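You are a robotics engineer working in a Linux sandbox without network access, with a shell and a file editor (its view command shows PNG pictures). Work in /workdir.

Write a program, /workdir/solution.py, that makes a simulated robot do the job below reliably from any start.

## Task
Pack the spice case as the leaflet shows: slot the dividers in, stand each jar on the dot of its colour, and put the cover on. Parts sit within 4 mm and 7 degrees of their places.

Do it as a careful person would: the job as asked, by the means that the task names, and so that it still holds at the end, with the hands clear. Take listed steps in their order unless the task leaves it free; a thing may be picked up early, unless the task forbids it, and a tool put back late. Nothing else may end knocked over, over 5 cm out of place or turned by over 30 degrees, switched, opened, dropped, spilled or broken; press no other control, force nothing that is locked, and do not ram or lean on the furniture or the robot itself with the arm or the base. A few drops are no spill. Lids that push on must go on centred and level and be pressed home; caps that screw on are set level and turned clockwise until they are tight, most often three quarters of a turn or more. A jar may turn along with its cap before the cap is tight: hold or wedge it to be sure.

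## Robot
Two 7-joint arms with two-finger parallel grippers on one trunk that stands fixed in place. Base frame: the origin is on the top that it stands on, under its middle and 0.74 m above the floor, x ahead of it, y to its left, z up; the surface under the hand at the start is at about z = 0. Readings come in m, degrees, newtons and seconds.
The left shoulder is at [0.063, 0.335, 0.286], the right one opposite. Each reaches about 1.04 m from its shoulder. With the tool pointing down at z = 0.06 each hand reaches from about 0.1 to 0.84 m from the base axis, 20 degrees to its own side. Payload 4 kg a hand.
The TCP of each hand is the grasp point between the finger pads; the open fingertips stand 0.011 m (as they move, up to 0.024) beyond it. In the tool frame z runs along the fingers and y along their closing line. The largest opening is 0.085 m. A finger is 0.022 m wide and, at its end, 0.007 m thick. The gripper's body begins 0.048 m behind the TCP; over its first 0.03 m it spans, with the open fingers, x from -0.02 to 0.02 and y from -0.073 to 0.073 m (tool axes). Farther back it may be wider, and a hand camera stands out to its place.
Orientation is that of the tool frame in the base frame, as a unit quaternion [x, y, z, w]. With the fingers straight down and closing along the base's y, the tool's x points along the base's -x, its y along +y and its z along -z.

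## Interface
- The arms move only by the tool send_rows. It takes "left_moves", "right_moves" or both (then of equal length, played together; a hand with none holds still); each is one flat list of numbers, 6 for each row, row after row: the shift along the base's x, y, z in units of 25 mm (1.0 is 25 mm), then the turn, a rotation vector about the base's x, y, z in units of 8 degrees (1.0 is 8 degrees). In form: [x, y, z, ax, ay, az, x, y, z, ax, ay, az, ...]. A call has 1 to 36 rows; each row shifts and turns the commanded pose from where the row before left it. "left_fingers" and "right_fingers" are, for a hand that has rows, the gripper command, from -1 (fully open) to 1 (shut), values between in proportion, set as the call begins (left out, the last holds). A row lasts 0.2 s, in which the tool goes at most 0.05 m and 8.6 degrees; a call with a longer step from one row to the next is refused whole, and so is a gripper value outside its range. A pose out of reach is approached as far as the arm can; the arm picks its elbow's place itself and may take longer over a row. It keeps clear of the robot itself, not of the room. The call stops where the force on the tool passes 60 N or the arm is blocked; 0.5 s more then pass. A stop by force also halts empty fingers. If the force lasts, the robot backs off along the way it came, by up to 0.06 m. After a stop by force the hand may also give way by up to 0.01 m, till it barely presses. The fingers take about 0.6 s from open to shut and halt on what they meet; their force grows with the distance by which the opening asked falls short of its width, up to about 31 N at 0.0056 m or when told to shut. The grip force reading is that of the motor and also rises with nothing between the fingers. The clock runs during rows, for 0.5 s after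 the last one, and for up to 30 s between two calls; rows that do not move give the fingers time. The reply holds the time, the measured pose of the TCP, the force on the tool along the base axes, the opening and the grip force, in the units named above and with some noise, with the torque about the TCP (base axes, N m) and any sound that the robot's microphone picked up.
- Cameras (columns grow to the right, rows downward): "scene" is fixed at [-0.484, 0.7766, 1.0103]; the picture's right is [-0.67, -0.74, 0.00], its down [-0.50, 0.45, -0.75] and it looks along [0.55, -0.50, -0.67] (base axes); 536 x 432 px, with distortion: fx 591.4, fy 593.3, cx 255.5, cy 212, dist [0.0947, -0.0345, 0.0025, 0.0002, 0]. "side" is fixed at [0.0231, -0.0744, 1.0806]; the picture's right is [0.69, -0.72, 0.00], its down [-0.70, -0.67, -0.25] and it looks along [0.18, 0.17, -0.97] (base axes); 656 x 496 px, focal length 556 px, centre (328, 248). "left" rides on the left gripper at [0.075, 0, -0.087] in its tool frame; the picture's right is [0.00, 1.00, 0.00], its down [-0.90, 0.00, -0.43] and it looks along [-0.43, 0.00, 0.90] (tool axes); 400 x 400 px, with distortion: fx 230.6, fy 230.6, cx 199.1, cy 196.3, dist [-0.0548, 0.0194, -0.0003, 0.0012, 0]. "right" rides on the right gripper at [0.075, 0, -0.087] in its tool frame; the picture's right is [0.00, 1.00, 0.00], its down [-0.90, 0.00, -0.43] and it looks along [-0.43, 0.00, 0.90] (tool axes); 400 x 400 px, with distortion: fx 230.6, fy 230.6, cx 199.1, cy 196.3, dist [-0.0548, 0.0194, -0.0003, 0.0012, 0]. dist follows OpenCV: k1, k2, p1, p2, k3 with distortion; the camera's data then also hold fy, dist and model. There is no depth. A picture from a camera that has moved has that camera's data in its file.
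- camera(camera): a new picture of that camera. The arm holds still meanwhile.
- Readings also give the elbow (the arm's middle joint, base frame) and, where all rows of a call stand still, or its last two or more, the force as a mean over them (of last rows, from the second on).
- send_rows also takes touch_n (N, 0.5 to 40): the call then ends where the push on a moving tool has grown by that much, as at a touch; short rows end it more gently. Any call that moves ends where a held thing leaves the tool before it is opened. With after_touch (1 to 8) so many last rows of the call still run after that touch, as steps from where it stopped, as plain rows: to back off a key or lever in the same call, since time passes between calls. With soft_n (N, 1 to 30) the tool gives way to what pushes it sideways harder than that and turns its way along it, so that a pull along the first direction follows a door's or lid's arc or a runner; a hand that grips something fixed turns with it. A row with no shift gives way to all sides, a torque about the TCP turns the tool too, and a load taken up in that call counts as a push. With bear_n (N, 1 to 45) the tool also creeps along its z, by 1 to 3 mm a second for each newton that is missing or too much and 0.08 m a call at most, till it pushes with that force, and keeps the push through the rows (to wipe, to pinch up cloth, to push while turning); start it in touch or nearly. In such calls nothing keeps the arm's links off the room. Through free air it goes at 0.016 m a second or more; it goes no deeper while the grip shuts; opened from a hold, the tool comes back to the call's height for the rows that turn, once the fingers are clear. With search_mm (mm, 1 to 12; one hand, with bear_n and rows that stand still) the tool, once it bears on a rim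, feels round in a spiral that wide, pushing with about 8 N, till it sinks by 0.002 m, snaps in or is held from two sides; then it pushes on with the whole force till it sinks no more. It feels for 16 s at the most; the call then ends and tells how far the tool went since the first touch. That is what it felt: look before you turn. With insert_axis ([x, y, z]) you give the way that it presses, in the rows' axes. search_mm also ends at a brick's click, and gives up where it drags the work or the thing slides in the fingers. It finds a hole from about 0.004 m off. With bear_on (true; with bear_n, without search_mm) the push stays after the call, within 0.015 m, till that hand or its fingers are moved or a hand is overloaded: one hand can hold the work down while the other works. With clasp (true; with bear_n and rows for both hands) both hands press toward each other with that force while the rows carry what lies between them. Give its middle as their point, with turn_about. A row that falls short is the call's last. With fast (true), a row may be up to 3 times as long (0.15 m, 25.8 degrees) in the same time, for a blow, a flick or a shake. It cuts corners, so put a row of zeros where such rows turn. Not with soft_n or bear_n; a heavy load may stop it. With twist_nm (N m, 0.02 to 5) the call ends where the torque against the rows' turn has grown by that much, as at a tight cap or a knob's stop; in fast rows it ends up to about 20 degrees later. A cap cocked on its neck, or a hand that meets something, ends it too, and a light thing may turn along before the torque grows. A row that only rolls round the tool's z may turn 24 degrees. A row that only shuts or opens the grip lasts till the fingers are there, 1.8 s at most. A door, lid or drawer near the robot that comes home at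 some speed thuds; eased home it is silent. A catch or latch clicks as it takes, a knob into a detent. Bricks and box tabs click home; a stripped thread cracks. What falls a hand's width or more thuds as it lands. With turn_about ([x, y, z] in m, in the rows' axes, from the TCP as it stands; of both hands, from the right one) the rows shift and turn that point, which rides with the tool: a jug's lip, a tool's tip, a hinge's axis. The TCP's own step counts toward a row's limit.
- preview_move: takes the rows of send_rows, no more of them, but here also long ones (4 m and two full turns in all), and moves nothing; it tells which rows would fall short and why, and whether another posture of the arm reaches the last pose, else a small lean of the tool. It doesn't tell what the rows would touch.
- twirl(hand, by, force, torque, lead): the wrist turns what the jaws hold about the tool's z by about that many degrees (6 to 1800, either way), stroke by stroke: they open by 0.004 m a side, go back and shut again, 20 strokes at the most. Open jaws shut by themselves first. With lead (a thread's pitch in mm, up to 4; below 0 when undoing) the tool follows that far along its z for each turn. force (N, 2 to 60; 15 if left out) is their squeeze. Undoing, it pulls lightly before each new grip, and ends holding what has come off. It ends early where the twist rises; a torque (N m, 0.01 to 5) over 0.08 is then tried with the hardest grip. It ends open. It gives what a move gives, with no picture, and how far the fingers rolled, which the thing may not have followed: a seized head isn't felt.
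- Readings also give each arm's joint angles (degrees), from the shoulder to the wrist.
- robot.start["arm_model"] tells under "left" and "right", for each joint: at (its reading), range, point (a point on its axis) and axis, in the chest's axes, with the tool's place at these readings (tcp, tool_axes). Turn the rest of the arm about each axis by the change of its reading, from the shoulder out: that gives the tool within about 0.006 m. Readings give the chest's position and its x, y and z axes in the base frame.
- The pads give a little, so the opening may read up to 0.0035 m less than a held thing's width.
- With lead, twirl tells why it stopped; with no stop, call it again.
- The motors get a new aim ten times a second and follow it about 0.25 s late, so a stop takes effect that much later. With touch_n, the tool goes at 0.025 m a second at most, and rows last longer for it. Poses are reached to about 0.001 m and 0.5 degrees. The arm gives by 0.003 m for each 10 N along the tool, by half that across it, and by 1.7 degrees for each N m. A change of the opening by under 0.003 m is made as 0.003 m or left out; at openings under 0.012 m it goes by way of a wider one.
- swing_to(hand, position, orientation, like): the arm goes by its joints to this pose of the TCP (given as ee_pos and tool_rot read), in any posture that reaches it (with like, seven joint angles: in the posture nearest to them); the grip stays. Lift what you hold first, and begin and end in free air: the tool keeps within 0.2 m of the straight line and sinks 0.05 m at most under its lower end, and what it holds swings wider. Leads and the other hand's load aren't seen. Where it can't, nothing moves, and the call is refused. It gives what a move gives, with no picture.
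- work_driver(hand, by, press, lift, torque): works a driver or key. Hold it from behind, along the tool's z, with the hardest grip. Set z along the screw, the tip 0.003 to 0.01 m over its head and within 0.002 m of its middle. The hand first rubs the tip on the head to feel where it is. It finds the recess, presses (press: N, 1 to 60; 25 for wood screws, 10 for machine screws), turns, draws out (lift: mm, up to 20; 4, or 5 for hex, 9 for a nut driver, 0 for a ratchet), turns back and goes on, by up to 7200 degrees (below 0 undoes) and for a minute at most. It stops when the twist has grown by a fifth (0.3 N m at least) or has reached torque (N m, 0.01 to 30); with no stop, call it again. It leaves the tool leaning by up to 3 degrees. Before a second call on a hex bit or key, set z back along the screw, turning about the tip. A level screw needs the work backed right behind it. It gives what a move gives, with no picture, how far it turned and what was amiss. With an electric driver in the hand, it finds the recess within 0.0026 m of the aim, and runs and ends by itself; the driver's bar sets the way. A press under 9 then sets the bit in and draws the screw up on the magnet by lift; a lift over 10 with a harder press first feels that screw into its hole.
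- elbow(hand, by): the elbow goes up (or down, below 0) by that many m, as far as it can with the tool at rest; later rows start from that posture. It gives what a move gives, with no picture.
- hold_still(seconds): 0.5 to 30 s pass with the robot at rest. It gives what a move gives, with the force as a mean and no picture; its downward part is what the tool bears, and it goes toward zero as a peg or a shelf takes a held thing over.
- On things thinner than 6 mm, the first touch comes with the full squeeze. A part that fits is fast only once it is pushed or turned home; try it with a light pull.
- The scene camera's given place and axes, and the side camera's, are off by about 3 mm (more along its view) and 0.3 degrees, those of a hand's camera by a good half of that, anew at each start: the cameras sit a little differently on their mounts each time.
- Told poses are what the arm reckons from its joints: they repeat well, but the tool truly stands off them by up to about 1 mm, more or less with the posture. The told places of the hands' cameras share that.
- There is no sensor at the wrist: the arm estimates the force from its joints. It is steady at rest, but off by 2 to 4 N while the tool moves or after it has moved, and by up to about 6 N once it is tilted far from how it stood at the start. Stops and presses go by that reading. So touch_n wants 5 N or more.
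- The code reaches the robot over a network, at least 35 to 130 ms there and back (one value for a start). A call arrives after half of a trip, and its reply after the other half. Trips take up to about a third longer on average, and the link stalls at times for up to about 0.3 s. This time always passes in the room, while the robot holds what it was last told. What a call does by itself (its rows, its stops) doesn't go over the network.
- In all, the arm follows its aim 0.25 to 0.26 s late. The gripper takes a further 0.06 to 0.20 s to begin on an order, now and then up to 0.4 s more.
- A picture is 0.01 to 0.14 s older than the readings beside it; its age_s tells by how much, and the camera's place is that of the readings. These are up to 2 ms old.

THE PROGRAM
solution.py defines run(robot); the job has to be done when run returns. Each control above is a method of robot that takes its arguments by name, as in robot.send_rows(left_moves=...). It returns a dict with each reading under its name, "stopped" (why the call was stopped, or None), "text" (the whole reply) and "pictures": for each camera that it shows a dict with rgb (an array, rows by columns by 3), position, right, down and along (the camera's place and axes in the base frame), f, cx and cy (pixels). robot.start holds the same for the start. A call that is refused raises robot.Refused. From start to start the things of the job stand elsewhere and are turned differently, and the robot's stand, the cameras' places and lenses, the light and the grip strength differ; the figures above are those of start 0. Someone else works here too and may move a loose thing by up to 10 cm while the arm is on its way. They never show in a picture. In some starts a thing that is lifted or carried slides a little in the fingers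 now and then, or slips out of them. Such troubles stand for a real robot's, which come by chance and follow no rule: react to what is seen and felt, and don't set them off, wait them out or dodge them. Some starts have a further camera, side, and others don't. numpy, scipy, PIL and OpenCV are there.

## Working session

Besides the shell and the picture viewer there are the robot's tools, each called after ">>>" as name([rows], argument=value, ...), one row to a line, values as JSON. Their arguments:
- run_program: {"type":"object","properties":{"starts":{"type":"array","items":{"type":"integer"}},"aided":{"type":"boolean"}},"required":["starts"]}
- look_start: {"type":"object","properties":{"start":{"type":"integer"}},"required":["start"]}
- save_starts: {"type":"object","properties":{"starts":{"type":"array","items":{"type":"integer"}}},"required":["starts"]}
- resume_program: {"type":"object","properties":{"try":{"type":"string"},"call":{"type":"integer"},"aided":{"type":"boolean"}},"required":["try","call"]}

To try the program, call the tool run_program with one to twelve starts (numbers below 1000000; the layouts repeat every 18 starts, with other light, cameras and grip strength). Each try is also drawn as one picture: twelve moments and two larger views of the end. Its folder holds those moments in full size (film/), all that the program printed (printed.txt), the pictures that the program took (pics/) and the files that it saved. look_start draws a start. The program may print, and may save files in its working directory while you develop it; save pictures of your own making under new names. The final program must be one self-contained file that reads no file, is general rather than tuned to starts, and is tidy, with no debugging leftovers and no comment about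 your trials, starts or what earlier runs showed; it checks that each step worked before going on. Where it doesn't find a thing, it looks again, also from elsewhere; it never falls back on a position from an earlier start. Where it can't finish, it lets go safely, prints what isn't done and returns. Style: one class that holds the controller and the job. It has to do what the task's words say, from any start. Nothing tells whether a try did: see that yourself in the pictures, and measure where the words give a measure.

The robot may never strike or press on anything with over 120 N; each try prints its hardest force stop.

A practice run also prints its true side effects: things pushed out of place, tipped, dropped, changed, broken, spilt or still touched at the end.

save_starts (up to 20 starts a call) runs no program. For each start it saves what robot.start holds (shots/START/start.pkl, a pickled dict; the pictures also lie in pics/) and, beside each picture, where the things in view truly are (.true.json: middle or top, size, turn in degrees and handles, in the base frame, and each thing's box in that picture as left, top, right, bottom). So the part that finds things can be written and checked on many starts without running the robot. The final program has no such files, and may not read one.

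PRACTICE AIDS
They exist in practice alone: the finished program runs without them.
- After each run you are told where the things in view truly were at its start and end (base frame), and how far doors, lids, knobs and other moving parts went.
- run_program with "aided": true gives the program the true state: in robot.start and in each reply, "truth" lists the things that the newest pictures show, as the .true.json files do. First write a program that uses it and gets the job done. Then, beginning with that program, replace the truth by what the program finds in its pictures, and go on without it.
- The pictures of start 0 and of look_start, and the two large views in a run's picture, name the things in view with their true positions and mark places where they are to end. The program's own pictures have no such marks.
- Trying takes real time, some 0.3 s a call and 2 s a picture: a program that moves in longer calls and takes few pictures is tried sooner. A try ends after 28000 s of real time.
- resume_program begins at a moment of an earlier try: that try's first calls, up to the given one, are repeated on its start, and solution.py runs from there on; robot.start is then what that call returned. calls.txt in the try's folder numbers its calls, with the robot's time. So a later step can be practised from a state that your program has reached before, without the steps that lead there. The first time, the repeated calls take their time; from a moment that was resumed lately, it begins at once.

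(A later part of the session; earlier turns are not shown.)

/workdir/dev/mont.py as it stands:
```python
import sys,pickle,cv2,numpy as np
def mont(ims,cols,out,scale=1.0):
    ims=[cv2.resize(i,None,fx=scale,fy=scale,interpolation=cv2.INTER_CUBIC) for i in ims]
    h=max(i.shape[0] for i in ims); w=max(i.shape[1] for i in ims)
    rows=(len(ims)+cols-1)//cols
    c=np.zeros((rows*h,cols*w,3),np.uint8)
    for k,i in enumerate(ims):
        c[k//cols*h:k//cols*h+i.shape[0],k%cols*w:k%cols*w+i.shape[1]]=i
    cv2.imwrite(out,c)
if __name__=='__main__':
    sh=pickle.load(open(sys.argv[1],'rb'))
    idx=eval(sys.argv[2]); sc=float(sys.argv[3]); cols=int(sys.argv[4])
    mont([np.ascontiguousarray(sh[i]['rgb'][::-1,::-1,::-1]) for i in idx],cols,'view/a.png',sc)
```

```bash
cd /workdir; cat dev/tail.py dev/off.py dev/v1.py; cat dev/t14.py; cut -c1-200 runs/020_start132/log.txt | sed -n 1,200p | head -150
```

```text
# ============================== development logging (not part of the final program)
import resource, pickle, time, traceback
np.set_printoptions(precision=2, suppress=True, linewidth=200)


INJECT = ()
UPTO = 5


class Spy:
    def __init__(self, robot):
        self._r = robot; self.start = robot.start; self.Refused = robot.Refused; self.n = 0
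        self.truth = robot.start.get("truth"); self.clock = 0; self.last = robot.start; self.log = None
    def __getattr__(self, name):
        f = getattr(self._r, name)
        def call(**k):
            self.n += 1
            try:
                r = f(**k)
            except self.Refused as e:
                self.log("  REFUSED", name, str(e)[:200]); raise
            if r.get("truth") is not None: self.truth = r["truth"]
            if "clock" in r: self.clock = r["clock"]
            if "left_ee_pos" in r: self.last = r
            if k.get("bear_n"): self.log("  BEAR", [(h, r[h + "_ee_pos"], r[h + "_force"]) for h in HANDS if h + "_moves" in k], r["text"][:200].replace("\n", " "))
            if r.get("stopped"): self.log("  stop:", str(r["stopped"])[:110], "touch", k.get("touch_n"))
            if name == "preview_move" and "fall short" in r["text"]: self.log("  preview:", r["text"][:160])
            for line in r.get("text", "").split("\n"):
                if "sound" in line.lower() or "heard" in line.lower(): self.log("  SOUND", line[:150])
            return r
        return call


class Debug(Packer):
    def __init__(self, robot):
        self.file = open("log.txt", "w"); self.shots = []; self.t0 = time.time()
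        robot = Spy(robot); robot.log = self.log
        super().__init__(robot)
        self.dropped = set(); self.dice = np.random.default_rng(int(abs(np.sum(robot.start["left_joint angles"])) * 10) + int(robot.start["pictures"].get("left", {"f": 1})["f"] * 100))
    def follow(self, hand, poses, step=0.04, **o):
        if self.holds(hand) and self.load.name in INJECT and self.load.name not in self.dropped and len(poses) > 3:
            name = self.load.name; self.dropped.add(name)
            k = int(np.clip(self.dice.uniform(-0.1, 1.25) * len(poses), 0, len(poses)))
            if k: super().follow(hand, poses[:k], step, **o)
            self.log("INJECT", name, k, len(poses), self.tool[hand][:3, 3].round(3))
            self.fingers(hand, self.load.width + 0.008); self.fingers(hand, 0)
            return False
        return super().follow(hand, poses, step, **o)
    def pushes(self, name):
        r = super().pushes(name); self.log("DRAG", name, len(r), r and (r[0][0], (r[0][1][:3, 3] * 1000).round(), (r[0][2] * 1000).round())); return r
    def log(self, *a):
        print("%3d %4.0f" % (self.robot.n, self.robot.clock), *a, file=self.file, flush=True)
    def true(self, name, pose):
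        key = {"case": "spice case", "cover": "spice case cover", "rack": "divider board", "tray": "jar board"}.get(name, "cross divider" if name in CROSS else name + " jar" if name in JARS else name)
        h = {"case": .025, "cover": .0375, "rack": .0125, "tray": .0045}.get(name, .035 if name in JARS else .022)
        c = apply(pose, [(0, 0, h)])[0]
        ts = [t for t in self.robot.truth or [] if t["name"] == key]
        s = "(%.3f %.3f %.3f t%.0f y%.0f)" % (*c, angle(pose[:3, 2], UP), heading(pose[:3, 2 if name in JARS else 0]))
        if not ts: return s
        t = min(ts, key=lambda t: norm(c - t["centre"]))
        return s + " err %s tilt %s yaw %+.1f" % (((c - t["centre"]) * 1000).round(1), t["tilt"], 0 if name in JARS else (heading(pose[:3, 0]) - t["yaw"] + 90) % 180 - 90)
    def develop(self, hand, shot):
        p = super().develop(hand, shot)
        st = {k: v for k, v in self.robot.last.items() if k not in ("pictures", "truth", "arm_model")}
        tag = "/".join(dict.fromkeys(f.name for f in traceback.extract_stack()[:-1] if f.name in ("survey", "search", "review", "take", "aim", "lower", "insert", "inspect", "set_down", "look_round", "hand_over", "push")))
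        self.shots.append(dict(shot, hand=hand, name=tag, state=st, truth=self.robot.truth, call=self.robot.n, things=dict(self.things), packed=dict(self.packed), cells=dict(self.cells),
                               load=self.load and dict(vars(self.load))))
        p.index = len(self.shots) - 1
        return p
    def calibrate(self, hand, pictures):
        super().calibrate(hand, pictures)
        self.log("mount", hand, (self.mount[hand] - CAMERA_MOUNT)[:3, 3] * 1000, self.table[hand], len(pictures))
    def refine(self, name, pose, pictures):
        g = super().refine(name, pose, pictures)
        self.log("    refine", name, [p.index for p in pictures][:3], "q %.2f c %.2f n %d" % (g.quality, g.colour, g.seen), self.true(name, g.pose))
        return g
    def find(self, name, *a):
        r = super().find(name, *a); self.log("  find", name, r and self.true(name, self.things[name])); return r
    def search(self, name):
        if name not in self.things: self.log("SEARCH", name)
        return super().search(name)
    def review(self, place, lost=None):
        self.log("REVIEW", lost, place.round(3)); super().review(place, lost)
        for t in self.robot.truth or []:
            if lost and lost.split()[-2:][0] in t["name"] or lost == "cover" and "cover" in t["name"]: self.log("  truth", t["name"], t["centre"], t["tilt"], t["yaw"])
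    def hand_over(self):
        self.log("HANDOVER", self.load.name); r = super().hand_over(); self.log("  handover", r); return r
    def set_down(self, goal):
        self.log("SETDOWN", self.load.name); super().set_down(goal)
    def gripping(self):
        if self.load and self.width[self.load.hand] < 0.5 * self.load.width: self.log("SLIPPED", self.load.name, self.tool[self.load.hand][:3, 3].round(3))
        return super().gripping()
    def fence(self, side):
        r = super().fence(side); self.log("fence", round(r[0][1, 3] - side * 0.22, 3)); return r
    def check_square(self, name, pictures):
        super().check_square(name, pictures)
        if name not in self.packed: self.log("ASKEW", name, self.true(name, self.things[name]))
    def read_dots(self, p):
        r = super().read_dots(p); self.log("dots", r, {k: tuple(np.round(np.array(v) / CELL, 1)) for k, v in self.cells.items()}); return r
    def plan(self, name, goals=None):
        t = time.time(); p = super().plan(name, goals)
        if p:
            a = self.split(p.hand, self.things[name] @ p.grasp); b = self.split(p.hand, p.goal @ p.grasp) if goals is not None else a
            self.log("PLAN", name, p.hand, "cost %.2f lean %.0f/%.0f roll %.0f/%.0f w %.3f" % (p.cost, norm(a[0]), norm(b[0]), a[2], b[2], p.width), "goal", goals is not None and p.goal[:3, 3].round(3), "%.1fs" % (time.time() - t))
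        else: self.log("NO PLAN", name, goals is not None and len(goals))
        return p
    def take(self, plan):
        r = super().take(plan); self.log("  take", r, "width", self.width[plan.hand], self.joints[plan.hand]); return r
    def travel(self, hand, goal):
        r = super().travel(hand, goal)
        if not r: self.log("  TRAVEL FAILED", hand, goal[:3, 3].round(3), self.tool[hand][:3, 3].round(3), self.joints[hand])
        return r
    def fit(self, guesses, pictures, others):
        r = super().fit(guesses, pictures, others)
        if len(guesses) > 1 or self.load and guesses[0].name == self.load.name:
            for g in guesses: self.log("    fit", g.name, [p.index for p in pictures], "q %.2f n %d" % (g.quality, g.seen), "d", (g.change * g.spread * [1e3, 1e3, 1e3, 1, 1, 1]).round(1), self.true(g.name, g.pose))
        return r
    def watch(self, goal):
        w = self.watched; super().watch(goal)
        if w is None:
            o = OTHER[self.load.hand]; e = (self.tool[o] @ CAMERA_MOUNT)
            self.log("  watch", self.watched is not None, "slope %.0f off %.0f" % (angle(e[:3, 2], -UP) - 13.5, (heading(e[:3, 2]) - heading(self.tool[self.load.hand][:3, 1]) + 90) % 180 - 90), self.joints[o])
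    def misfit(self, name, pose):
        r = super().misfit(name, pose)
        if r[0] < 0.03: self.log("  misfit", name, "side %.1f high %.1f turn %.1f" % (r[0] * 1000, r[1] * 1000, r[2]))
        return r
    def lower(self, goal, offset, touch):
        r = super().lower(goal, offset, touch); self.log("  lower", offset, touch, "OK" if r else "FAILED"); return r
    def swing_to(self, hand, pose):
        j = self.joints[hand]; super().swing_to(hand, pose); self.log("  swing", hand, j, self.joints[hand])
    def run(self):
        global STEPS
        STEPS = STEPS[:UPTO]
        try:
            super().run()
        except Exception:
            self.log(traceback.format_exc()); print(traceback.format_exc()[-600:])
        finally:
            self.log("END", list(self.packed), "real %.0f cpu %.0f MB %d" % (time.time() - self.t0, time.process_time(), resource.getrusage(0).ru_maxrss // 1024), "pics", len(self.shots))
            pickle.dump(self.shots, open("shots.pkl", "wb"))


def run(robot):
    Debug(robot).run()
import pickle,cv2,numpy as np,sys,glob,time,os
sys.path.insert(0,'/workdir/dev')
np.set_printoptions(precision=2,suppress=True,linewidth=200)
src=''.join(open(f).read() for f in sorted(glob.glob('/workdir/src/*.py')))
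exec(compile(src,'core','exec'))
from mont import mont
class Fake:
    Refused=ValueError
    def __init__(s,n=0): s.start=pickle.load(open(f'/workdir/shots/{n}/start.pkl','rb'))
def blank(n=0): return Packer(Fake(n))
def dev(P,p):
    P.note(p['state'])
    q=P.develop(p['hand'],p); q.raw=p; q.name=p['name']; return q
def truth(p):
    out={};tilt={};k=0
    for t in p['truth'] or []:
        n=t['name']; c=np.array(t['centre'])
        if n=='spice case': key,h='case',.025
        elif n=='spice case cover': key,h='cover',.0375
        elif n=='long divider': key,h=n,.022
        elif n=='cross divider': key,h=CROSS[k],.022; k+=1
        elif 'leaflet' in n: out['leaflet']=shift(c[0]-0.0965,c[1],0); tilt['leaflet']=0; continue
        elif n.endswith(' jar'): key,h=n[:-4],.035
        else: continue
        out[key]=shift(*c)@turn(z=t['yaw'])@shift(z=-h); tilt[key]=t['tilt']
    return out,tilt
def undist(p):
    K=np.array([[p['f'],0,p['cx']-.5],[0,p['f'],p['cy']-.5],[0,0,1]])
    return cv2.undistort(np.ascontiguousarray(p['rgb'][:,:,::-1]),K,np.array(p['dist']))
def draw(P,q,poses,scale=2,crop=None,gamma=0.8,others=None):
    im=cv2.resize((255*(undist(q.raw)/255.)**gamma).astype(np.uint8),None,fx=scale,fy=scale,interpolation=cv2.INTER_CUBIC)
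    for n,T in poses.items():
        pts,_=P.outline(n,T,q,{k:v for k,v in {**(others or {}),**poses}.items() if k!=n})
        if len(pts)==0: continue
        for u in P.project(q,pts)[0]:
            cv2.circle(im,tuple(np.round(((u+.5)*scale-.5)*16).astype(int)),16,(255,255,0) if n!='case' else (0,255,0),-1,cv2.LINE_AA,4)
    if crop is not None:
        c=P.project(q,np.array([crop[0]]))[0][0]; r=crop[1]
        c=np.clip(c,r,400-r); a=np.round((c-r)*scale).astype(int); im=im[a[1]:a[1]+int(2*r*scale),a[0]:a[0]+int(2*r*scale)]
    return np.ascontiguousarray(im[::-1,::-1])
RUNS=['006_start0','007_start19','007_start20','007_start22','007_start24','007_start27','007_start28']
def load(s,cal=True,upto=120):
    sh=pickle.load(open(f'/workdir/runs/{s}/shots.pkl','rb'))[:upto]; P=blank(); qs=[dev(P,p) for p in sh]
    if cal:
        for h in HANDS: P.calibrate(h,[q for q in qs if q.hand==h and q.name=='survey'])
    return P,qs
def restore(P,q):
    r=q.raw; P.things=dict(r['things']); P.packed=dict(r['packed']); P.cells=dict(r['cells']); P.load=r['load'] and SimpleNamespace(**r['load']); P.shapes['case']=P.case_shape(); P.note(r['state'])
import sys; sys.path.insert(0,'dev')
from off import *
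run=sys.argv[1]; idx=[int(a) for a in sys.argv[2:]]
sh=pickle.load(open(f'/workdir/runs/{run}/shots.pkl','rb'))
ims=[]
for i in idx:
    p=sh[i]; im=cv2.resize((255*(undist(p)/255.)**0.8).astype(np.uint8),None,fx=1.5,fy=1.5,interpolation=cv2.INTER_CUBIC)[::-1,::-1].copy()
    cv2.putText(im,f"{i} {p['hand']} {p['name']} c{p['call']}",(5,20),0,0.6,(0,0,255),2); ims.append(im)
n=min(3,len(ims))
while len(ims)%n: ims.append(np.zeros_like(ims[0]))
cv2.imwrite('view/v.png',np.vstack([np.hstack(ims[i:i+n]) for i in range(0,len(ims),n)]))
from off import *
from t6 import err,alltruth
ALL=RUNS+['008_start%d'%s for s in (36,37,42,46,49,52)]
plan=os.environ.get('PLAN')
for s in sys.argv[1:] or ALL:
    sh=[p for p in pickle.load(open(f'/workdir/runs/{s}/shots.pkl','rb')) if p['name']=='survey'][:8]; P=blank(); sv=[dev(P,p) for p in sh]
    for h in HANDS: P.calibrate(h,[q for q in sv if q.hand==h])
    T,tl=alltruth(sv); print(s); P.overview=P.first_overview=sv; line=''
    for p in sh:
        for t in p['truth']:
            if t['name']=='divider board': T['rack']=shift(*t['centre'][:2])@turn(z=t['yaw']); tl['rack']=0
            if t['name']=='jar board': T['tray']=shift(*t['centre'][:2])@turn(z=t['yaw']); tl['tray']=0
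    ref=P.refine; log=[]
    def spy(*a):
        g=ref(*a); log.append(g); return g
    P.refine=spy; t0=time.time()
    for name in THINGS:
        log.clear()
        if not P.find(name,sv): print('  NONE',name,['%.2f %.2f'%(g.quality,g.colour) for g in log]); continue
        g=min(log,key=lambda g:norm(middle(g.pose)-middle(P.things[name]))-g.quality*1e-3)
        k=name if name not in CROSS else min(CROSS,key=lambda k:norm(T[k][:3,3]-g.pose[:3,3]))
        e=err(name,g.pose,T[k],tl[k])
        if name in('case','tray'): e=(e[0],e[1],(e[2]+90)%180-90)
        if norm(e[0])>3 or abs(e[1])>6 or abs(e[2])>3: print('   BAD %-9s'%name[:9],e[0].round(1),'tilt %d %+.1f yaw %+.1f'%(tl[k],e[1],e[2]),'q %.2f c %.2f n %d'%(g.quality,g.colour,g.seen))
        line+='%s %d q%.0f c%.0f|'%(name[:3],len(log),g.quality*100,g.colour*100)
    print('  ',line,'%.0fs'%(time.time()-t0), P.read_dots(sv))
    if not plan: continue
    for h in HANDS: P.tool[h]=HOME[h]; P.joints[h]=POSTURE; P.elbow[h]=P.shoulder[h]+[0.02,0,0.42]; P.width[h]=OPEN
    P.in_reach=lambda *a:True; P.park=lambda h:None
    for step in STEPS:
        for name in sorted(step,key=P.effort):
            t=time.time(); p=P.plan(name,P.places(name)); direct=bool(p); p=p or P.plan(name)
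            if not p: print('   NO PLAN',name)
            elif not direct or p.cost>3 or norm(p.lift[:2,3])>0:
                a=P.split(p.hand,P.things[p.name]@p.grasp)
                print('   ',name,direct,p.hand,"cost %.2f lean %.0f roll %.0f" % (p.cost, norm(a[0]), a[2]),'from',P.things[p.name][:3,3],P.things[p.name][:3,2],'lift',p.lift[:3,3], "%.1fs" % (time.time() - t))
                if not direct:
                    for o,pl in P.meetings(p.hand,name,inv(p.grasp),p.width)[:2]:
                        tk=o@inv(p.grasp)@pl.grasp; print('       offer',o[:3,3],o[:3,2],P.split(p.hand,o)[2].round(),'take',tk[:3,2],P.split(pl.hand,tk)[2].round(), 'lean',angle(pl.grasp[:3,2],-UP).round())
            P.packed[name]=inv(P.things['case'])@P.places(name)[0]; P.things.pop(name); P.shapes['case']=P.case_shape()
< truncated lines 246-270 >
... yaw +88.3
 26   60   find tray (0.331 -0.254 0.004 t0 y-86) err [ 0.7 -0.3 -1.3] tilt 0 yaw +0.0
 26   60     refine long divider [0, 1, 2] q 0.69 c 0.73 n 242 (0.311 0.305 0.030 t0 y-88) err [-0.6 -0.3 -1.3] tilt 0 yaw +0.3
 26   60   find long divider (0.311 0.305 0.030 t0 y-88) err [-0.6 -0.3 -1.3] tilt 0 yaw +0.3
 26   60     refine first cross divider [0, 1, 2] q 0.68 c 0.81 n 141 (0.239 0.370 0.030 t0 y-88) err [-1.2 -0.2 -1.5] tilt 0 yaw +0.4
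 26   60     refine first cross divider [0, 1, 2] q 0.68 c 0.76 n 171 (0.244 0.234 0.030 t0 y-87) err [-0.5 -0.2 -1.4] tilt 0 yaw +0.7
 26   60   find first cross divider (0.239 0.370 0.030 t0 y-88) err [-1.2 -0.2 -1.5] tilt 0 yaw +0.4
 26   60     refine second cross divider [0, 1, 2] q 0.68 c 0.76 n 171 (0.244 0.234 0.030 t0 y-87) err [-0.5 -0.2 -1.4] tilt 0 yaw +0.7
 26   60   find second cross divider (0.244 0.234 0.030 t0 y-87) err [-0.5 -0.2 -1.4] tilt 0 yaw +0.7
 26   60     refine mint [0, 1, 2] q 0.64 c 0.75 n 438 (0.274 -0.066 0.024 t90 y100) err [-0.4 -0.5 -0.5] tilt 90 yaw +0.0
 26   60     refine mint [0, 1, 2] q 0.64 c 0.75 n 437 (0.274 -0.066 0.024 t90 y100) err [-0.4 -0.5 -0.5] tilt 90 yaw +0.0
 26   60     refine mint [0, 1, 2] q 0.39 c 0.69 n 359 (0.263 -0.015 0.028 t96 y-78) err [-10.7  51.    2.8] tilt 90 yaw +0.0
 26   60   find mint (0.274 -0.066 0.024 t90 y100) err [-0.4 -0.5 -0.5] tilt 90 yaw +0.0
 26   60     refine paprika [0, 1, 2] q 0.66 c 0.85 n 478 (0.386 -0.091 0.040 t13 y94) err [-0.  -0.7  0.6] tilt 13 yaw +0.0
 26   60     refine paprika [0, 1, 2] q 0.40 c 0.73 n 376 (0.387 -0.091 0.044 t105 y-58) err [ 1.2 -1.1  5.1] tilt 13 yaw +0.0
 26   60     refine paprika [0, 1, 2] q 0.34 c 0.64 n 374 (0.383 -0.090 0.031 t110 y-20) err [-2.6 -0.2 -8.3] tilt 13 yaw +0.0
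 26   60   find paprika (0.386 -0.091 0.040 t13 y94) err [-0.  -0.7  0.6] tilt 13 yaw +0.0
 26   60     refine turmeric [0, 1, 2] q 0.63 c 0.79 n 298 (0.325 -0.408 0.041 t17 y-86) err [0.7 0.2 0.5] tilt 17 yaw +0.0
 26   60     refine turmeric [0, 1, 2] q 0.37 c 0.67 n 219 (0.519 -0.659 0.044 t5 y-80) err [ 195.3 -251.5    4.3] tilt 17 yaw +0.0
 26   60     refine turmeric [0, 1, 2] q 0.34 c 0.71 n 246 (0.335 -0.402 0.038 t96 y-150) err [10.9  5.6 -2.1] tilt 17 yaw +0.0
 26   60   find turmeric (0.325 -0.408 0.041 t17 y-86) err [0.7 0.2 0.5] tilt 17 yaw +0.0
 26   60     refine sumac [0, 1, 2] q 0.69 c 0.81 n 507 (0.199 -0.059 0.034 t0 y29) err [-0.2 -0.  -1. ] tilt 0 yaw +0.0
 26   60     refine sumac [0, 1, 2] q 0.37 c 0.59 n 386 (0.199 -0.034 0.025 t106 y-104) err [  0.1  25.  -10. ] tilt 0 yaw +0.0
 26   60     refine sumac [0, 1, 2] q 0.42 c 0.65 n 394 (0.196 -0.063 0.028 t95 y-117) err [-2.7 -4.5 -7.1] tilt 0 yaw +0.0
 26   60   find sumac (0.199 -0.059 0.034 t0 y29) err [-0.2 -0.  -1. ] tilt 0 yaw +0.0
 26   60     refine pepper [0, 1, 2] q 0.68 c 0.79 n 514 (0.496 -0.291 0.039 t14 y5) err [-0.7  0.5  0.3] tilt 13 yaw +0.0
 26   60     refine pepper [0, 1, 2] q 0.36 c 0.70 n 426 (0.508 -0.318 0.024 t76 y115) err [ 10.6 -26.  -15.4] tilt 13 yaw +0.0
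 26   60     refine pepper [0, 1, 2] q 0.37 c 0.61 n 373 (0.502 -0.302 0.029 t116 y157) err [  5.4 -10.1 -10.3] tilt 13 yaw +0.0
 26   60   find pepper (0.496 -0.291 0.039 t14 y5) err [-0.7  0.5  0.3] tilt 13 yaw +0.0
 26   60     refine salt [0, 1, 2] q 0.72 c 0.78 n 616 (0.437 -0.220 0.044 t0 y33) err [-0.4  0.4  0.3] tilt 0 yaw +0.0
 26   60     refine salt [0, 1, 2] q 0.33 c 0.47 n 471 (0.443 -0.235 0.032 t90 y111) err [  6.1 -15.2 -12.2] tilt 0 yaw +0.0
 26   60     refine salt [0, 1, 2] q 0.36 c 0.51 n 464 (0.450 -0.216 0.026 t91 y-166) err [ 13.1   3.6 -18.1] tilt 0 yaw +0.0
 26   60   find salt (0.437 -0.220 0.044 t0 y33) err [-0.4  0.4  0.3] tilt 0 yaw +0.0
 26   60 dots True {'mint': (np.float64(1.0), np.float64(0.5)), 'paprika': (np.float64(0.0), np.float64(0.5)), 'turmeric': (np.float64(-1.0), np.float64(0.5)), 'sumac': (np.float64(1.0), np.float64(-0
 27   60 PLAN long divider left cost 1.79 lean 6/6 roll 107/73 w 0.003 goal [0.38 0.05 0.  ] 11.7s
 29   83     refine long divider [9] q 0.81 c 0.56 n 133 (0.312 0.305 0.030 t0 y-88) err [-0.2 -0.2 -1.2] tilt 0 yaw +0.3
 29   83     refine long divider [9, 0, 1] q 0.76 c 0.71 n 359 (0.312 0.305 0.030 t1 y-88) err [-0.5 -0.3 -1.1] tilt 0 yaw +0.3
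 31   85     refine long divider [10] q 0.86 c 0.54 n 138 (0.312 0.305 0.030 t0 y-88) err [ 0.1 -0.3 -1. ] tilt 0 yaw +0.3
 31   85     refine long divider [10, 9, 0] q 0.78 c 0.70 n 514 (0.312 0.305 0.030 t0 y-88) err [ 0.1 -0.3 -0.6] tilt 0 yaw +0.3
 38   94   take True width 0.0027 [18.2, 25.1, 6.6, 139.7, 10.3, 17.3, -114.4]
 40   99   stop: stopped in row 12 (left hand): the held thing left the tool; the commanded pose is now the measured one touch None
 40   99   TRAVEL FAILED left [0.38 0.05 0.1 ] [0.38 0.05 0.15] [34.2, 25.5, -14.9, 106.6, 16.1, 48.4, -86.5]
 40   99 SLIPPED long divider [0.38 0.05 0.15]
 43  106 REVIEW long divider [0.38 0.06 0.14]
 65  143   swing right [36.9, -2.7, 41.7, 109.8, 2.0, 72.4, -55.9] [5.1, -1.3, 11.0, 109.1, 0.3, 72.3, -54.2]
 74  155     refine leaflet [20, 21, 22] q 0.87 c 0.72 n 403 (0.509 0.021 0.025 t0 y-0)
 74  155     refine case [20, 21, 22] q 0.64 c 0.76 n 2402 (0.379 0.054 0.025 t0 y-153) err [ 0.6 -0.5  0. ] tilt 0 yaw +0.4
 74  155     refine cover [20, 21, 22] q 0.82 c 0.90 n 327 (0.496 0.360 0.046 t4 y154) err [-0.5  0.9  0.2] tilt 4 yaw -0.2
 74  155     refine rack [20, 21, 22] q 0.76 c 0.70 n 783 (0.347 0.307 0.011 t0 y-88) err [-0.1  0.5 -1.7] tilt 0 yaw +0.4
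 74  155     refine tray [20, 21, 22] q 0.89 c 0.93 n 694 (0.331 -0.254 0.003 t0 y-86) err [ 0.6 -0.1 -1.6] tilt 0 yaw +0.1
 74  155     refine first cross divider [20, 21, 22] q 0.67 c 0.82 n 150 (0.239 0.370 0.029 t0 y-88) err [-1.4 -0.1 -1.5] tilt 0 yaw +0.4
 74  155     refine second cross divider [20, 21, 22] q 0.69 c 0.82 n 275 (0.245 0.234 0.030 t1 y-87) err [-0.2 -0.1 -0.8] tilt 0 yaw +0.5
 74  155     refine mint [20, 21, 22] q 0.65 c 0.76 n 702 (0.274 -0.066 0.025 t90 y100) err [-0.1  0.1 -0.3] tilt 90 yaw +0.0
 74  155     refine paprika [20, 21, 22] q 0.65 c 0.88 n 791 (0.386 -0.090 0.039 t13 y94) err [ 0.3 -0.2  0.2] tilt 13 yaw +0.0
 74  155     refine turmeric [20, 21, 22] q 0.62 c 0.78 n 329 (0.325 -0.408 0.040 t17 y-86) err [0.9 0.3 0.3] tilt 17 yaw +0.0
 74  155     refine sumac [20, 21, 22] q 0.68 c 0.81 n 659 (0.199 -0.059 0.034 t0 y122) err [-0.1 -0.  -1.2] tilt 0 yaw +0.0
 74  155     refine pepper [20, 21, 22] q 0.68 c 0.77 n 562 (0.496 -0.291 0.039 t13 y6) err [-0.5  0.7 -0. ] tilt 13 yaw +0.0
 74  155     refine salt [20, 21, 22] q 0.69 c 0.75 n 810 (0.437 -0.219 0.044 t0 y46) err [ 0.   0.9 -0.2] tilt 0 yaw +0.0
 74  155     refine long divider [20, 21, 22] q 0.34 c 0.01 n 288 (0.325 0.304 0.030 t1 y-87) err [-21.8 182.2  12.7] tilt 44 yaw +65.7
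 74  155     refine long divider [20, 21, 22] q 0.24 c 0.28 n 550 (0.380 0.052 0.029 t3 y-154) err [ 33.5 -70.3  11.8] tilt 44 yaw -0.6
 74  155     refine long divider [20, 21, 22] q 0.67 c 0.75 n 490 (0.347 0.122 0.016 t138 y27) err [-0.1  0.5 -0.7] tilt 44 yaw +0.4
 74  155     refine long divider [20, 21, 22] q 0.27 c 0.24 n 588 (0.388 0.030 0.033 t90 y-152) err [ 41.4 -91.5  16.4] tilt 44 yaw +0.8
 74  155     refine long divider [20, 21, 22] q 0.34 c 0.00 n 400 (0.266 -0.145 0.007 t88 y-176) err [ -80.9 -267.4   -9.9] tilt 44 yaw -22.9
 74  155   find long divider (0.347 0.122 0.016 t42 y27) err [-0.1  0.5 -0.7] tilt 44 yaw +0.4
 74  155   truth long divider [0.347, 0.122, 0.017] 44 -153.0
 74  155 NO PLAN long divider 2
 74  155 NO PLAN long divider False
 74  155 DRAG long divider 16 ('left', array([436., 168.,  38.]), array([-25., -13.,   0.]))
 81  195 REVIEW long divider [0.33 0.1  0.02]
103  233   swing right [34.2, -2.7, 38.8, 110.3, 2.1, 71.8, -56.4] [11.7, -1.7, 17.2, 109.5, 0.8, 71.9, -55.0]
112  246     refine leaflet [32, 33, 34] q 0.81 c 0.75 n 318 (0.511 0.020 0.023 t0 y-0)
112  246     refine case [32, 33, 34] q 0.63 c 0.76 n 2310 (0.379 0.051 0.025 t0 y-154) err [-0.  -0.4  0. ] tilt 0 yaw +0.3
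112  246     refine cover [32, 33, 34] q 0.82 c 0.90 n 349 (0.496 0.360 0.046 t4 y154) err [-0.2  0.7  0.2] tilt 4 yaw -0.0
112  246     refine rack [32, 33, 34] q 0.77 c 0.71 n 866 (0.347 0.307 0.011 t0 y-88) err [-0.   0.5 -1.7] tilt 0 yaw +0.4
112  246     refine tray [32, 33, 34] q 0.89 c 0.93 n 680 (0.331 -0.254 0.003 t0 y-86) err [ 0.7 -0.2 -1.6] tilt 0 yaw +0.0
112  246     refine first cross divider [32, 33, 34] q 0.65 c 0.83 n 177 (0.239 0.370 0.030 t0 y-87) err [-1.  -0.3 -1.3] tilt 0 yaw +0.8
112  246     refine second cross divider [32, 33, 34] q 0.70 c 0.84 n 317 (0.245 0.234 0.031 t0 y-88) err [ 0.2 -0.1 -0.3] tilt 0 yaw +0.3
112  246     refine mint [32, 33, 34] q 0.63 c 0.76 n 695 (0.274 -0.066 0.024 t90 y100) err [-0.3 -0.1 -0.6] tilt 90 yaw +0.0
112  246     refine paprika [32, 33, 34] q 0.64 c 0.86 n 771 (0.386 -0.090 0.039 t13 y94) err [ 0.2 -0.4 -0. ] tilt 13 yaw +0.0
112  246     refine turmeric [32, 33, 34] q 0.62 c 0.79 n 318 (0.325 -0.408 0.040 t17 y-86) err [0.8 0.2 0.4] tilt 17 yaw +0.0
112  246     refine sumac [32, 33, 34] q 0.66 c 0.79 n 776 (0.199 -0.059 0.034 t1 y81) err [ 0.3  0.3 -0.7] tilt 0 yaw +0.0
112  246     refine pepper [32, 33, 34] q 0.68 c 0.76 n 554 (0.497 -0.291 0.039 t13 y5) err [-0.5  0.7 -0.1] tilt 13 yaw +0.0
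112  246     refine salt [32, 33, 34] q 0.70 c 0.75 n 754 (0.437 -0.219 0.044 t0 y27) err [-0.1  0.7 -0.3] tilt 0 yaw +0.0
112  246     refine long divider [32, 33, 34] q 0.33 c 0.01 n 336 (0.326 0.303 0.030 t1 y-87) err [ -7.5 185.   22.7] tilt 75 yaw +66.7
112  246     refine long divider [32, 33, 34] q 0.26 c 0.25 n 545 (0.381 0.049 0.030 t1 y-154) err [ 47.6 -69.3  22.9] tilt 75 yaw -0.5
112  246     refine long divider [32, 33, 34] q 0.28 c 0.27 n 351 (0.390 0.019 0.023 t87 y-154) err [ 57.1 -98.9  16.5] tilt 75 yaw +0.4
112  246     refine long divider [32, 33, 34] q 0.35 c 0.27 n 511 (0.384 0.019 0.018 t127 y-154) err [ 51.  -98.9  11.1] tilt 75 yaw +0.3
112  246     refine long divider [32, 33, 34] q 0.44 c 0.34 n 221 (0.225 0.249 0.024 t141 y92) err [-108.1  131.    16.5] tilt 75 yaw +65.7
112  246     refine long divider [32, 33, 34] q 0.42 c 0.51 n 717 (0.325 0.168 0.031 t3 y3) err [-8.5 50.4 23.9] tilt 75 yaw -23.5
112  246     refine long divider [32, 33, 34] q 0.47 c 0.59 n 401 (0.497 -0.042 0.022 t29 y-90) err [ 163.8 -159.6   14.7] tilt 75 yaw +63.5
112  246     refine long divider [32, 33, 34] q 0.47 c 0.59 n 416 (0.497 -0.001 0.022 t30 y-90) err [ 163.6 -118.8   15.3] tilt 75 yaw +63.8
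112  246     refine long divider [32, 33, 34] q 0.40 c 0.52 n 687 (0.340 0.169 0.030 t2 y2) err [ 7.5 50.9 23.1] tilt 75 yaw -23.5
112  246     refine long divider [32, 33, 34] q 0.38 c 0.36 n 211 (0.227 0.290 0.032 t141 y94) err [-106.   172.1   24.8] tilt 75 yaw +68.4
112  246     refine long divider [32, 33, 34] q 0.24 c 0.11 n 480 (0.269 0.244 0.043 t86 y-87) err [-64.4 125.5  35.8] tilt 75 yaw +67.4
112  246     refine long divider [32, 33, 34] q 0.33 c 0.46 n 584 (0.301 0.168 0.029 t4 y3) err [-32.1  49.6  21.7] tilt 75 yaw -23.2
112  246     refine long divider [32, 33, 34] q 0.29 c 0.68 n 476 (0.377 0.021 0.067 t39 y-118) err [ 44.  -96.7  60.2] tilt 75 yaw +36.4
112  246     refine long divider [32, 33, 34] q 0.26 c 0.00 n 393 (0.278 0.251 0.012 t92 y-91) err [-55.1 133.    5. ] tilt 75 yaw +63.4
112  246     refine long divider [32, 33, 34] q 0.32 c 0.71 n 530 (0.389 0.023 0.070 t139 y-127) err [ 56.3 -95.2  63.4] tilt 75 yaw +27.4
112  246     refine long divider [32, 33, 34] q 0.29 c 0.21 n 506 (0.368 0.077 0.032 t88 y20) err [ 34.6 -41.4  25.1] tilt 75 yaw -5.6
112  246     refine long divider [32, 33, 34] q 0.31 c 0.63 n 546 (0.365 0.114 0.060 t47 y47) err [31.9 -4.2 53.1] tilt 75 yaw +21.5
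112  246     refine long divider [32, 33, 34] q 0.21 c 0.32 n 380 (0.377 0.086 0.006 t87 y-151) err [ 43.7 -31.6  -0.5] tilt 75 yaw +2.9
112  246   find long divider False
112  246     refine long divider [32, 33, 34] q 0.33 c 0.01 n 332 (0.325 0.306 0.030 t1 y-87) err [ -7.6 188.3  22.7] tilt 75 yaw +66.7
112  246     refine long divider [32, 33, 34] q 0.26 c 0.25 n 546 (0.381 0.049 0.030 t2 y-155) err [ 47.8 -69.1  23.2] tilt 75 yaw -0.6
112  246     refine long divider [32, 33, 34] q 0.28 c 0.26 n 349 (0.390 0.019 0.023 t88 y-154) err [ 57.  -99.   16.4] tilt 75 yaw +0.2
112  246     refine long divider [32, 33, 34] q 0.33 c 0.25 n 497 (0.383 0.019 0.018 t127 y-154) err [ 49.8 -99.3  10.7] tilt 75 yaw +0.2
112  246     refine long divider [32, 33, 34] q 0.42 c 0.34 n 205 (0.225 0.249 0.022 t141 y92) err [-108.   131.    15.4] tilt 75 yaw +66.2
112  246     refine long divider [32, 33, 34] q 0.42 c 0.51 n 716 (0.325 0.168 0.031 t3 y3) err [-7.8 50.4 23.8] tilt 75 yaw -23.5
112  246     refine long divider [32, 33, 34] q 0.47 c 0.60 n 406 (0.497 -0.042 0.021 t29 y-90) err [ 163.9 -160.3   14.4] tilt 75 yaw +63.6
112  246     refine long divider [32, 33, 34] q 0.44 c 0.63 n 371 (0.498 -0.001 0.020 t29 y-91) err [ 164.6 -119.    12.9] tilt 75 yaw +63.2
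112  246     refine long divider [32, 33, 34] q 0.14 c 0.00 n 291 (0.266 -0.146 0.007 t89 y-176) err [ -67.5 -264.2    0.3] tilt 75 yaw -22.0
112  246     refine long divider [32, 33, 34] q 0.29 c 0.47 n 500 (0.344 0.170 0.028 t5 y3) err [10.6 52.3 20.6] tilt 75 yaw -23.5
112  246     refine long divider [32, 33, 34] q 0.35 c 0.35 n 206 (0.228 0.287 0.033 t140 y93) err [-105.   168.5   26.2] tilt 75 yaw +67.0
112  246     refine long divider [32, 33, 34] q 0.42 c 0.41 n 320 (0.499 -0.107 0.020 t33 y-91) err [ 166.5 -225.2   13.4] tilt 75 yaw +63.3
112  246     refine long divider [32, 33, 34] q 0.25 c 0.11 n 486 (0.268 0.244 0.042 t86 y-86) err [-64.7 126.1  34.6] tilt 75 yaw +67.9
112  246     refine long divider [32, 33, 34] q 0.33 c 0.03 n 596 (0.219 -0.200 0.039 t49 y109) err [-113.8 -317.9   32.2] tilt 75 yaw +83.1
112  246     refine long divider [32, 33, 34] q 0.48 c 0.25 n 473 (0.279 -0.107 0.026 t41 y-176) err [ -54.2 -225.2   19.1] tilt 75 yaw -22.0
112  246     refine long divider [32, 33, 34] q 0.29 c 0.44 n 496 (0.301 0.168 0.027 t5 y3) err [-31.5  50.3  19.8] tilt 75 yaw -23.4
112  246     refine long divider [32, 33, 34] q 0.27 c 0.00 n 409 (0.278 0.251 0.012 t92 y-90) err [-55.1 133.1   5.2] tilt 75 yaw +63.5
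112  246     refine long divider [32, 33, 34] q 0.29 c 0.21 n 506 (0.368 0.077 0.032 t87 y20) err [ 34.6 -41.4  25.2] tilt 75 yaw -5.6
112  246   find long divider False
112  246   truth long divider [0.333, 0.118, 0.007] 75 -154.0
112  246 SEARCH long divider
119  288     refine long divider [35, 36] q 0.32 c 0.00 n 155 (0.312 0.304 0.030 t0 y-88) err [-20.5 186.2  22.8] tilt 75 yaw +66.2
119  288     refine long divider [35, 36] q 0.40 c 0.22 n 86 (0.376 0.051 0.023 t1 y-154) err [ 42.8 -67.3  16. ] tilt 75 yaw -0.0
119  288     refine long divider [35, 36] q 0.42 c 0.01 n 122 (0.303 0.223 0.064 t107 y-121) err [-30.1 105.2  57. ] tilt 75 yaw +32.9
```

```bash
cd /workdir; grep -v "    refine" runs/020_start132/log.txt | cut -c1-190 | tail -n +14; python dev/v1.py 020_start132 20 21 22 32 33 34
```

```text
 26   60   find second cross divider (0.244 0.234 0.030 t0 y-87) err [-0.5 -0.2 -1.4] tilt 0 yaw +0.7
 26   60   find mint (0.274 -0.066 0.024 t90 y100) err [-0.4 -0.5 -0.5] tilt 90 yaw +0.0
 26   60   find paprika (0.386 -0.091 0.040 t13 y94) err [-0.  -0.7  0.6] tilt 13 yaw +0.0
 26   60   find turmeric (0.325 -0.408 0.041 t17 y-86) err [0.7 0.2 0.5] tilt 17 yaw +0.0
 26   60   find sumac (0.199 -0.059 0.034 t0 y29) err [-0.2 -0.  -1. ] tilt 0 yaw +0.0
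 26   60   find pepper (0.496 -0.291 0.039 t14 y5) err [-0.7  0.5  0.3] tilt 13 yaw +0.0
 26   60   find salt (0.437 -0.220 0.044 t0 y33) err [-0.4  0.4  0.3] tilt 0 yaw +0.0
 26   60 dots True {'mint': (np.float64(1.0), np.float64(0.5)), 'paprika': (np.float64(0.0), np.float64(0.5)), 'turmeric': (np.float64(-1.0), np.float64(0.5)), 'sumac': (np.float64(1.0), np.
 27   60 PLAN long divider left cost 1.79 lean 6/6 roll 107/73 w 0.003 goal [0.38 0.05 0.  ] 11.7s
 38   94   take True width 0.0027 [18.2, 25.1, 6.6, 139.7, 10.3, 17.3, -114.4]
 40   99   stop: stopped in row 12 (left hand): the held thing left the tool; the commanded pose is now the measured one touch None
 40   99   TRAVEL FAILED left [0.38 0.05 0.1 ] [0.38 0.05 0.15] [34.2, 25.5, -14.9, 106.6, 16.1, 48.4, -86.5]
 40   99 SLIPPED long divider [0.38 0.05 0.15]
 43  106 REVIEW long divider [0.38 0.06 0.14]
 65  143   swing right [36.9, -2.7, 41.7, 109.8, 2.0, 72.4, -55.9] [5.1, -1.3, 11.0, 109.1, 0.3, 72.3, -54.2]
 74  155   find long divider (0.347 0.122 0.016 t42 y27) err [-0.1  0.5 -0.7] tilt 44 yaw +0.4
 74  155   truth long divider [0.347, 0.122, 0.017] 44 -153.0
 74  155 NO PLAN long divider 2
 74  155 NO PLAN long divider False
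 74  155 DRAG long divider 16 ('left', array([436., 168.,  38.]), array([-25., -13.,   0.]))
 81  195 REVIEW long divider [0.33 0.1  0.02]
103  233   swing right [34.2, -2.7, 38.8, 110.3, 2.1, 71.8, -56.4] [11.7, -1.7, 17.2, 109.5, 0.8, 71.9, -55.0]
112  246   find long divider False
112  246   find long divider False
112  246   truth long divider [0.333, 0.118, 0.007] 75 -154.0
112  246 SEARCH long divider
119  288   find long divider False
126  306   find long divider False
132  318   find long divider False
140  338   find long divider (0.308 0.115 0.091 t76 y89) err [-25.1  -2.9  84.3] tilt 75 yaw +62.7
140  338 NO PLAN long divider 2
141  338 PLAN long divider left cost 3.77 lean 44/44 roll 7/7 w 0.003 goal False 5.0s
145  354   take False width 0.0849 [13.2, 15.1, 47.4, 131.4, -45.8, 76.5, 43.3]
145  354 REVIEW long divider [0.3  0.11 0.09]
147  360   swing left [36.0, -3.2, 40.9, 110.4, 1.9, 71.5, -55.6] [1.5, -1.4, 7.5, 109.2, 0.3, 72.0, -53.9]
168  394   swing right [36.9, -2.7, 41.6, 109.9, 2.0, 72.1, -55.7] [3.6, -1.2, 9.6, 109.2, 0.2, 72.2, -54.2]
178  413   find long divider (0.334 0.118 0.007 t77 y-154) err [ 0.6 -0.3  0.5] tilt 75 yaw +0.3
178  413   truth long divider [0.333, 0.118, 0.007] 75 -154.0
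178  413 NO PLAN long divider 2
178  413 NO PLAN long divider False
178  413 DRAG long divider 22 ('left', array([423., 162.,  29.]), array([-61., -30.,   0.]))
182  446   stop: stopped in row 26 (left hand): the force on the tool changed by as much as was asked; the commanded pose now l touch 6
185  455 REVIEW long divider [0.28 0.08 0.01]
187  463   swing left [40.8, -3.3, 45.3, 110.2, 2.3, 71.8, -56.3] [-6.0, -1.0, 0.0, 108.9, 0.3, 72.2, -54.0]
208  497   swing right [36.9, -2.9, 41.5, 110.1, 2.1, 71.9, -56.1] [5.5, -1.3, 11.3, 109.3, 0.3, 72.0, -54.2]
217  510   find long divider False
217  510   find long divider False
217  510   truth long divider [0.332, 0.118, 0.002] 90 -154.0
217  510 SEARCH long divider
224  552   find long divider False
231  569   find long divider False
237  582   find long divider (0.410 0.011 0.036 t28 y31) err [  78.3 -107.2   33.8] tilt 90 yaw +4.7
237  582 NO PLAN long divider 2
237  582 NO PLAN long divider False
237  582 DRAG long divider 19 ('left', array([429.,  -9.,  76.]), array([-16.,  66.,   0.]))
245  616 REVIEW long divider [0.4  0.07 0.04]
267  654   swing right [34.8, -2.6, 39.7, 109.8, 1.8, 72.3, -55.6] [7.6, -1.4, 13.4, 109.3, 0.4, 72.2, -54.3]
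276  666   find long divider False
276  666   find long divider False
276  666   truth long divider [0.332, 0.118, 0.002] 90 -154.0
276  666 SEARCH long divider
283  708   find long divider (0.328 0.461 0.055 t145 y-11) err [ -3.6 342.7  53.1] tilt 90 yaw -37.4
283  708 NO PLAN long divider 2
284  708 PLAN long divider left cost 1.55 lean 22/22 roll 2/2 w 0.003 goal False 4.1s
299  734   take False width 0.0852 [-40.8, 31.9, -67.4, 115.8, 50.4, 74.2, -51.3]
299  734 REVIEW long divider [0.33 0.46 0.05]
301  740   swing left [-85.7, 6.8, -85.0, 107.0, 7.1, 72.8, -61.4] [-38.6, -0.3, -31.9, 108.2, -0.2, 71.9, -53.4]
322  774   swing right [34.9, -2.8, 39.4, 109.9, 2.3, 72.2, -56.3] [12.6, -1.5, 18.0, 109.5, 0.9, 71.9, -54.9]
332  794   find long divider False
332  794   find long divider (0.496 -0.098 0.023 t151 y-90) err [ 164.3 -215.8   21. ] tilt 90 yaw +63.6
332  794   truth long divider [0.332, 0.118, 0.002] 90 -154.0
332  794 NO PLAN long divider 2
334  830 PLAN long divider right cost 3.15 lean 29/29 roll -123/-123 w 0.003 goal False 27.8s
349  850   take False width 0.0849 [67.9, 24.2, 42.7, 136.5, 12.7, 0.0, -134.7]
349  850 REVIEW long divider [ 0.5  -0.11  0.02]
371  887   swing right [42.3, -3.3, 46.4, 110.2, 2.6, 71.9, -56.7] [-6.8, -1.0, -0.7, 109.0, 0.1, 71.9, -54.0]
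380  904   find long divider (0.496 -0.109 0.028 t152 y-90) err [ 164.5 -226.7   25.7] tilt 90 yaw +64.1
380  904   truth long divider [0.332, 0.118, 0.002] 90 -154.0
380  904 NO PLAN long divider 2
381  904 PLAN long divider right cost 3.13 lean 31/31 roll 46/46 w 0.003 goal False 16.9s
396  947   take False width 0.0852 [32.1, 29.6, -16.6, 116.4, 55.9, 45.1, -4.0]
396  947 REVIEW long divider [ 0.5  -0.11  0.02]
407  968   swing left [26.4, -1.9, 32.0, 109.8, 1.0, 72.0, -54.9] [-5.1, -1.0, 1.1, 108.9, 0.0, 72.2, -54.1]
419  989   swing right [34.7, -2.5, 39.6, 109.8, 1.7, 72.1, -55.6] [0.5, -1.2, 6.5, 109.1, 0.3, 72.2, -54.0]
428 1006   find long divider False
428 1006   find long divider (0.498 0.042 0.028 t158 y90) err [165.8 -76.1  25.6] tilt 90 yaw +64.1
428 1006   truth long divider [0.332, 0.118, 0.002] 90 -154.0
428 1006 NO PLAN long divider 2
429 1006 PLAN long divider right cost 2.75 lean 22/22 roll 46/46 w 0.003 goal False 19.6s
444 1058   take False width 0.0852 [39.0, 29.3, -11.7, 110.0, 43.6, 32.8, 6.1]
444 1058 REVIEW long divider [0.5  0.04 0.02]
466 1097   swing right [37.9, -3.0, 42.0, 110.2, 2.6, 71.7, -56.5] [11.8, -1.4, 17.4, 109.3, 0.6, 72.2, -54.3]
475 1108   find long divider (0.426 0.154 0.001 t104 y2) err [94.  36.1 -0.7] tilt 90 yaw -23.7
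475 1108   truth long divider [0.332, 0.118, 0.002] 90 -154.0
475 1108 NO PLAN long divider 2
475 1108 NO PLAN long divider False
475 1108 DRAG long divider 17 ('left', array([424., 192.,  28.]), array([-13., -25.,   0.]))
479 1146   stop: stopped in row 25 (left hand): the force on the tool changed by as much as was asked; the commanded pose now l touch 6
482 1153 REVIEW long divider [ 0.41  0.12 -0.  ]
504 1189   swing right [38.0, -2.8, 42.4, 110.0, 2.1, 72.2, -56.2] [10.9, -1.4, 16.6, 109.4, 0.6, 72.2, -54.3]
513 1201   find long divider (0.332 0.118 0.001 t89 y-154) err [ 0.4 -0.2 -0.6] tilt 90 yaw +0.2
513 1201   truth long divider [0.332, 0.118, 0.002] 90 -154.0
513 1201 NO PLAN long divider 2
513 1201 NO PLAN long divider False
513 1201 DRAG long divider 19 ('left', array([422., 162.,  23.]), array([-61., -30.,   0.]))
517 1239   stop: stopped in row 26 (left hand): the force on the tool changed by as much as was asked; the commanded pose now l touch 6
520 1248 REVIEW long divider [0.28 0.08 0.  ]
542 1286   swing right [36.3, -3.3, 40.6, 110.3, 2.2, 71.7, -56.4] [11.2, -1.6, 17.0, 109.5, 0.5, 71.9, -54.3]
552 1305   find long divider False
552 1305   find long divider False
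552 1305   truth long divider [0.28, 0.092, 0.002] 90 -153.0
552 1305 SEARCH long divider
558 1341   find long divider False
560 1354   swing left [53.9, -4.4, 56.8, 110.3, 4.0, 72.1, -58.2] [5.4, -1.4, 11.2, 109.5, 0.5, 71.9, -54.6]
566 1362   find long divider False
572 1375   find long divider False
580 1395   find long divider (0.347 0.104 0.041 t171 y-151) err [66.8 12.4 39.2] tilt 90 yaw +2.2
580 1395 NO PLAN long divider 2
580 1395 NO PLAN long divider False
580 1395 DRAG long divider 27 ('left', array([434., 153.,  68.]), array([-68.,   1.,   0.]))
587 1430 REVIEW long divider [0.28 0.1  0.03]
589 1437   swing left [58.5, -4.7, 61.3, 110.2, 4.4, 72.3, -58.8] [8.9, -1.6, 14.8, 109.5, 0.3, 71.9, -54.3]
610 1471   swing right [36.9, -2.9, 41.2, 110.2, 2.3, 72.0, -56.5] [-4.7, -0.9, 1.3, 108.8, 0.3, 72.2, -54.2]
619 1483   find long divider False
619 1483   find long divider False
619 1483   truth long divider [0.28, 0.092, 0.002] 90 -153.0
620 1521 END [] real 1795 cpu 480 MB 511 pics 188
```

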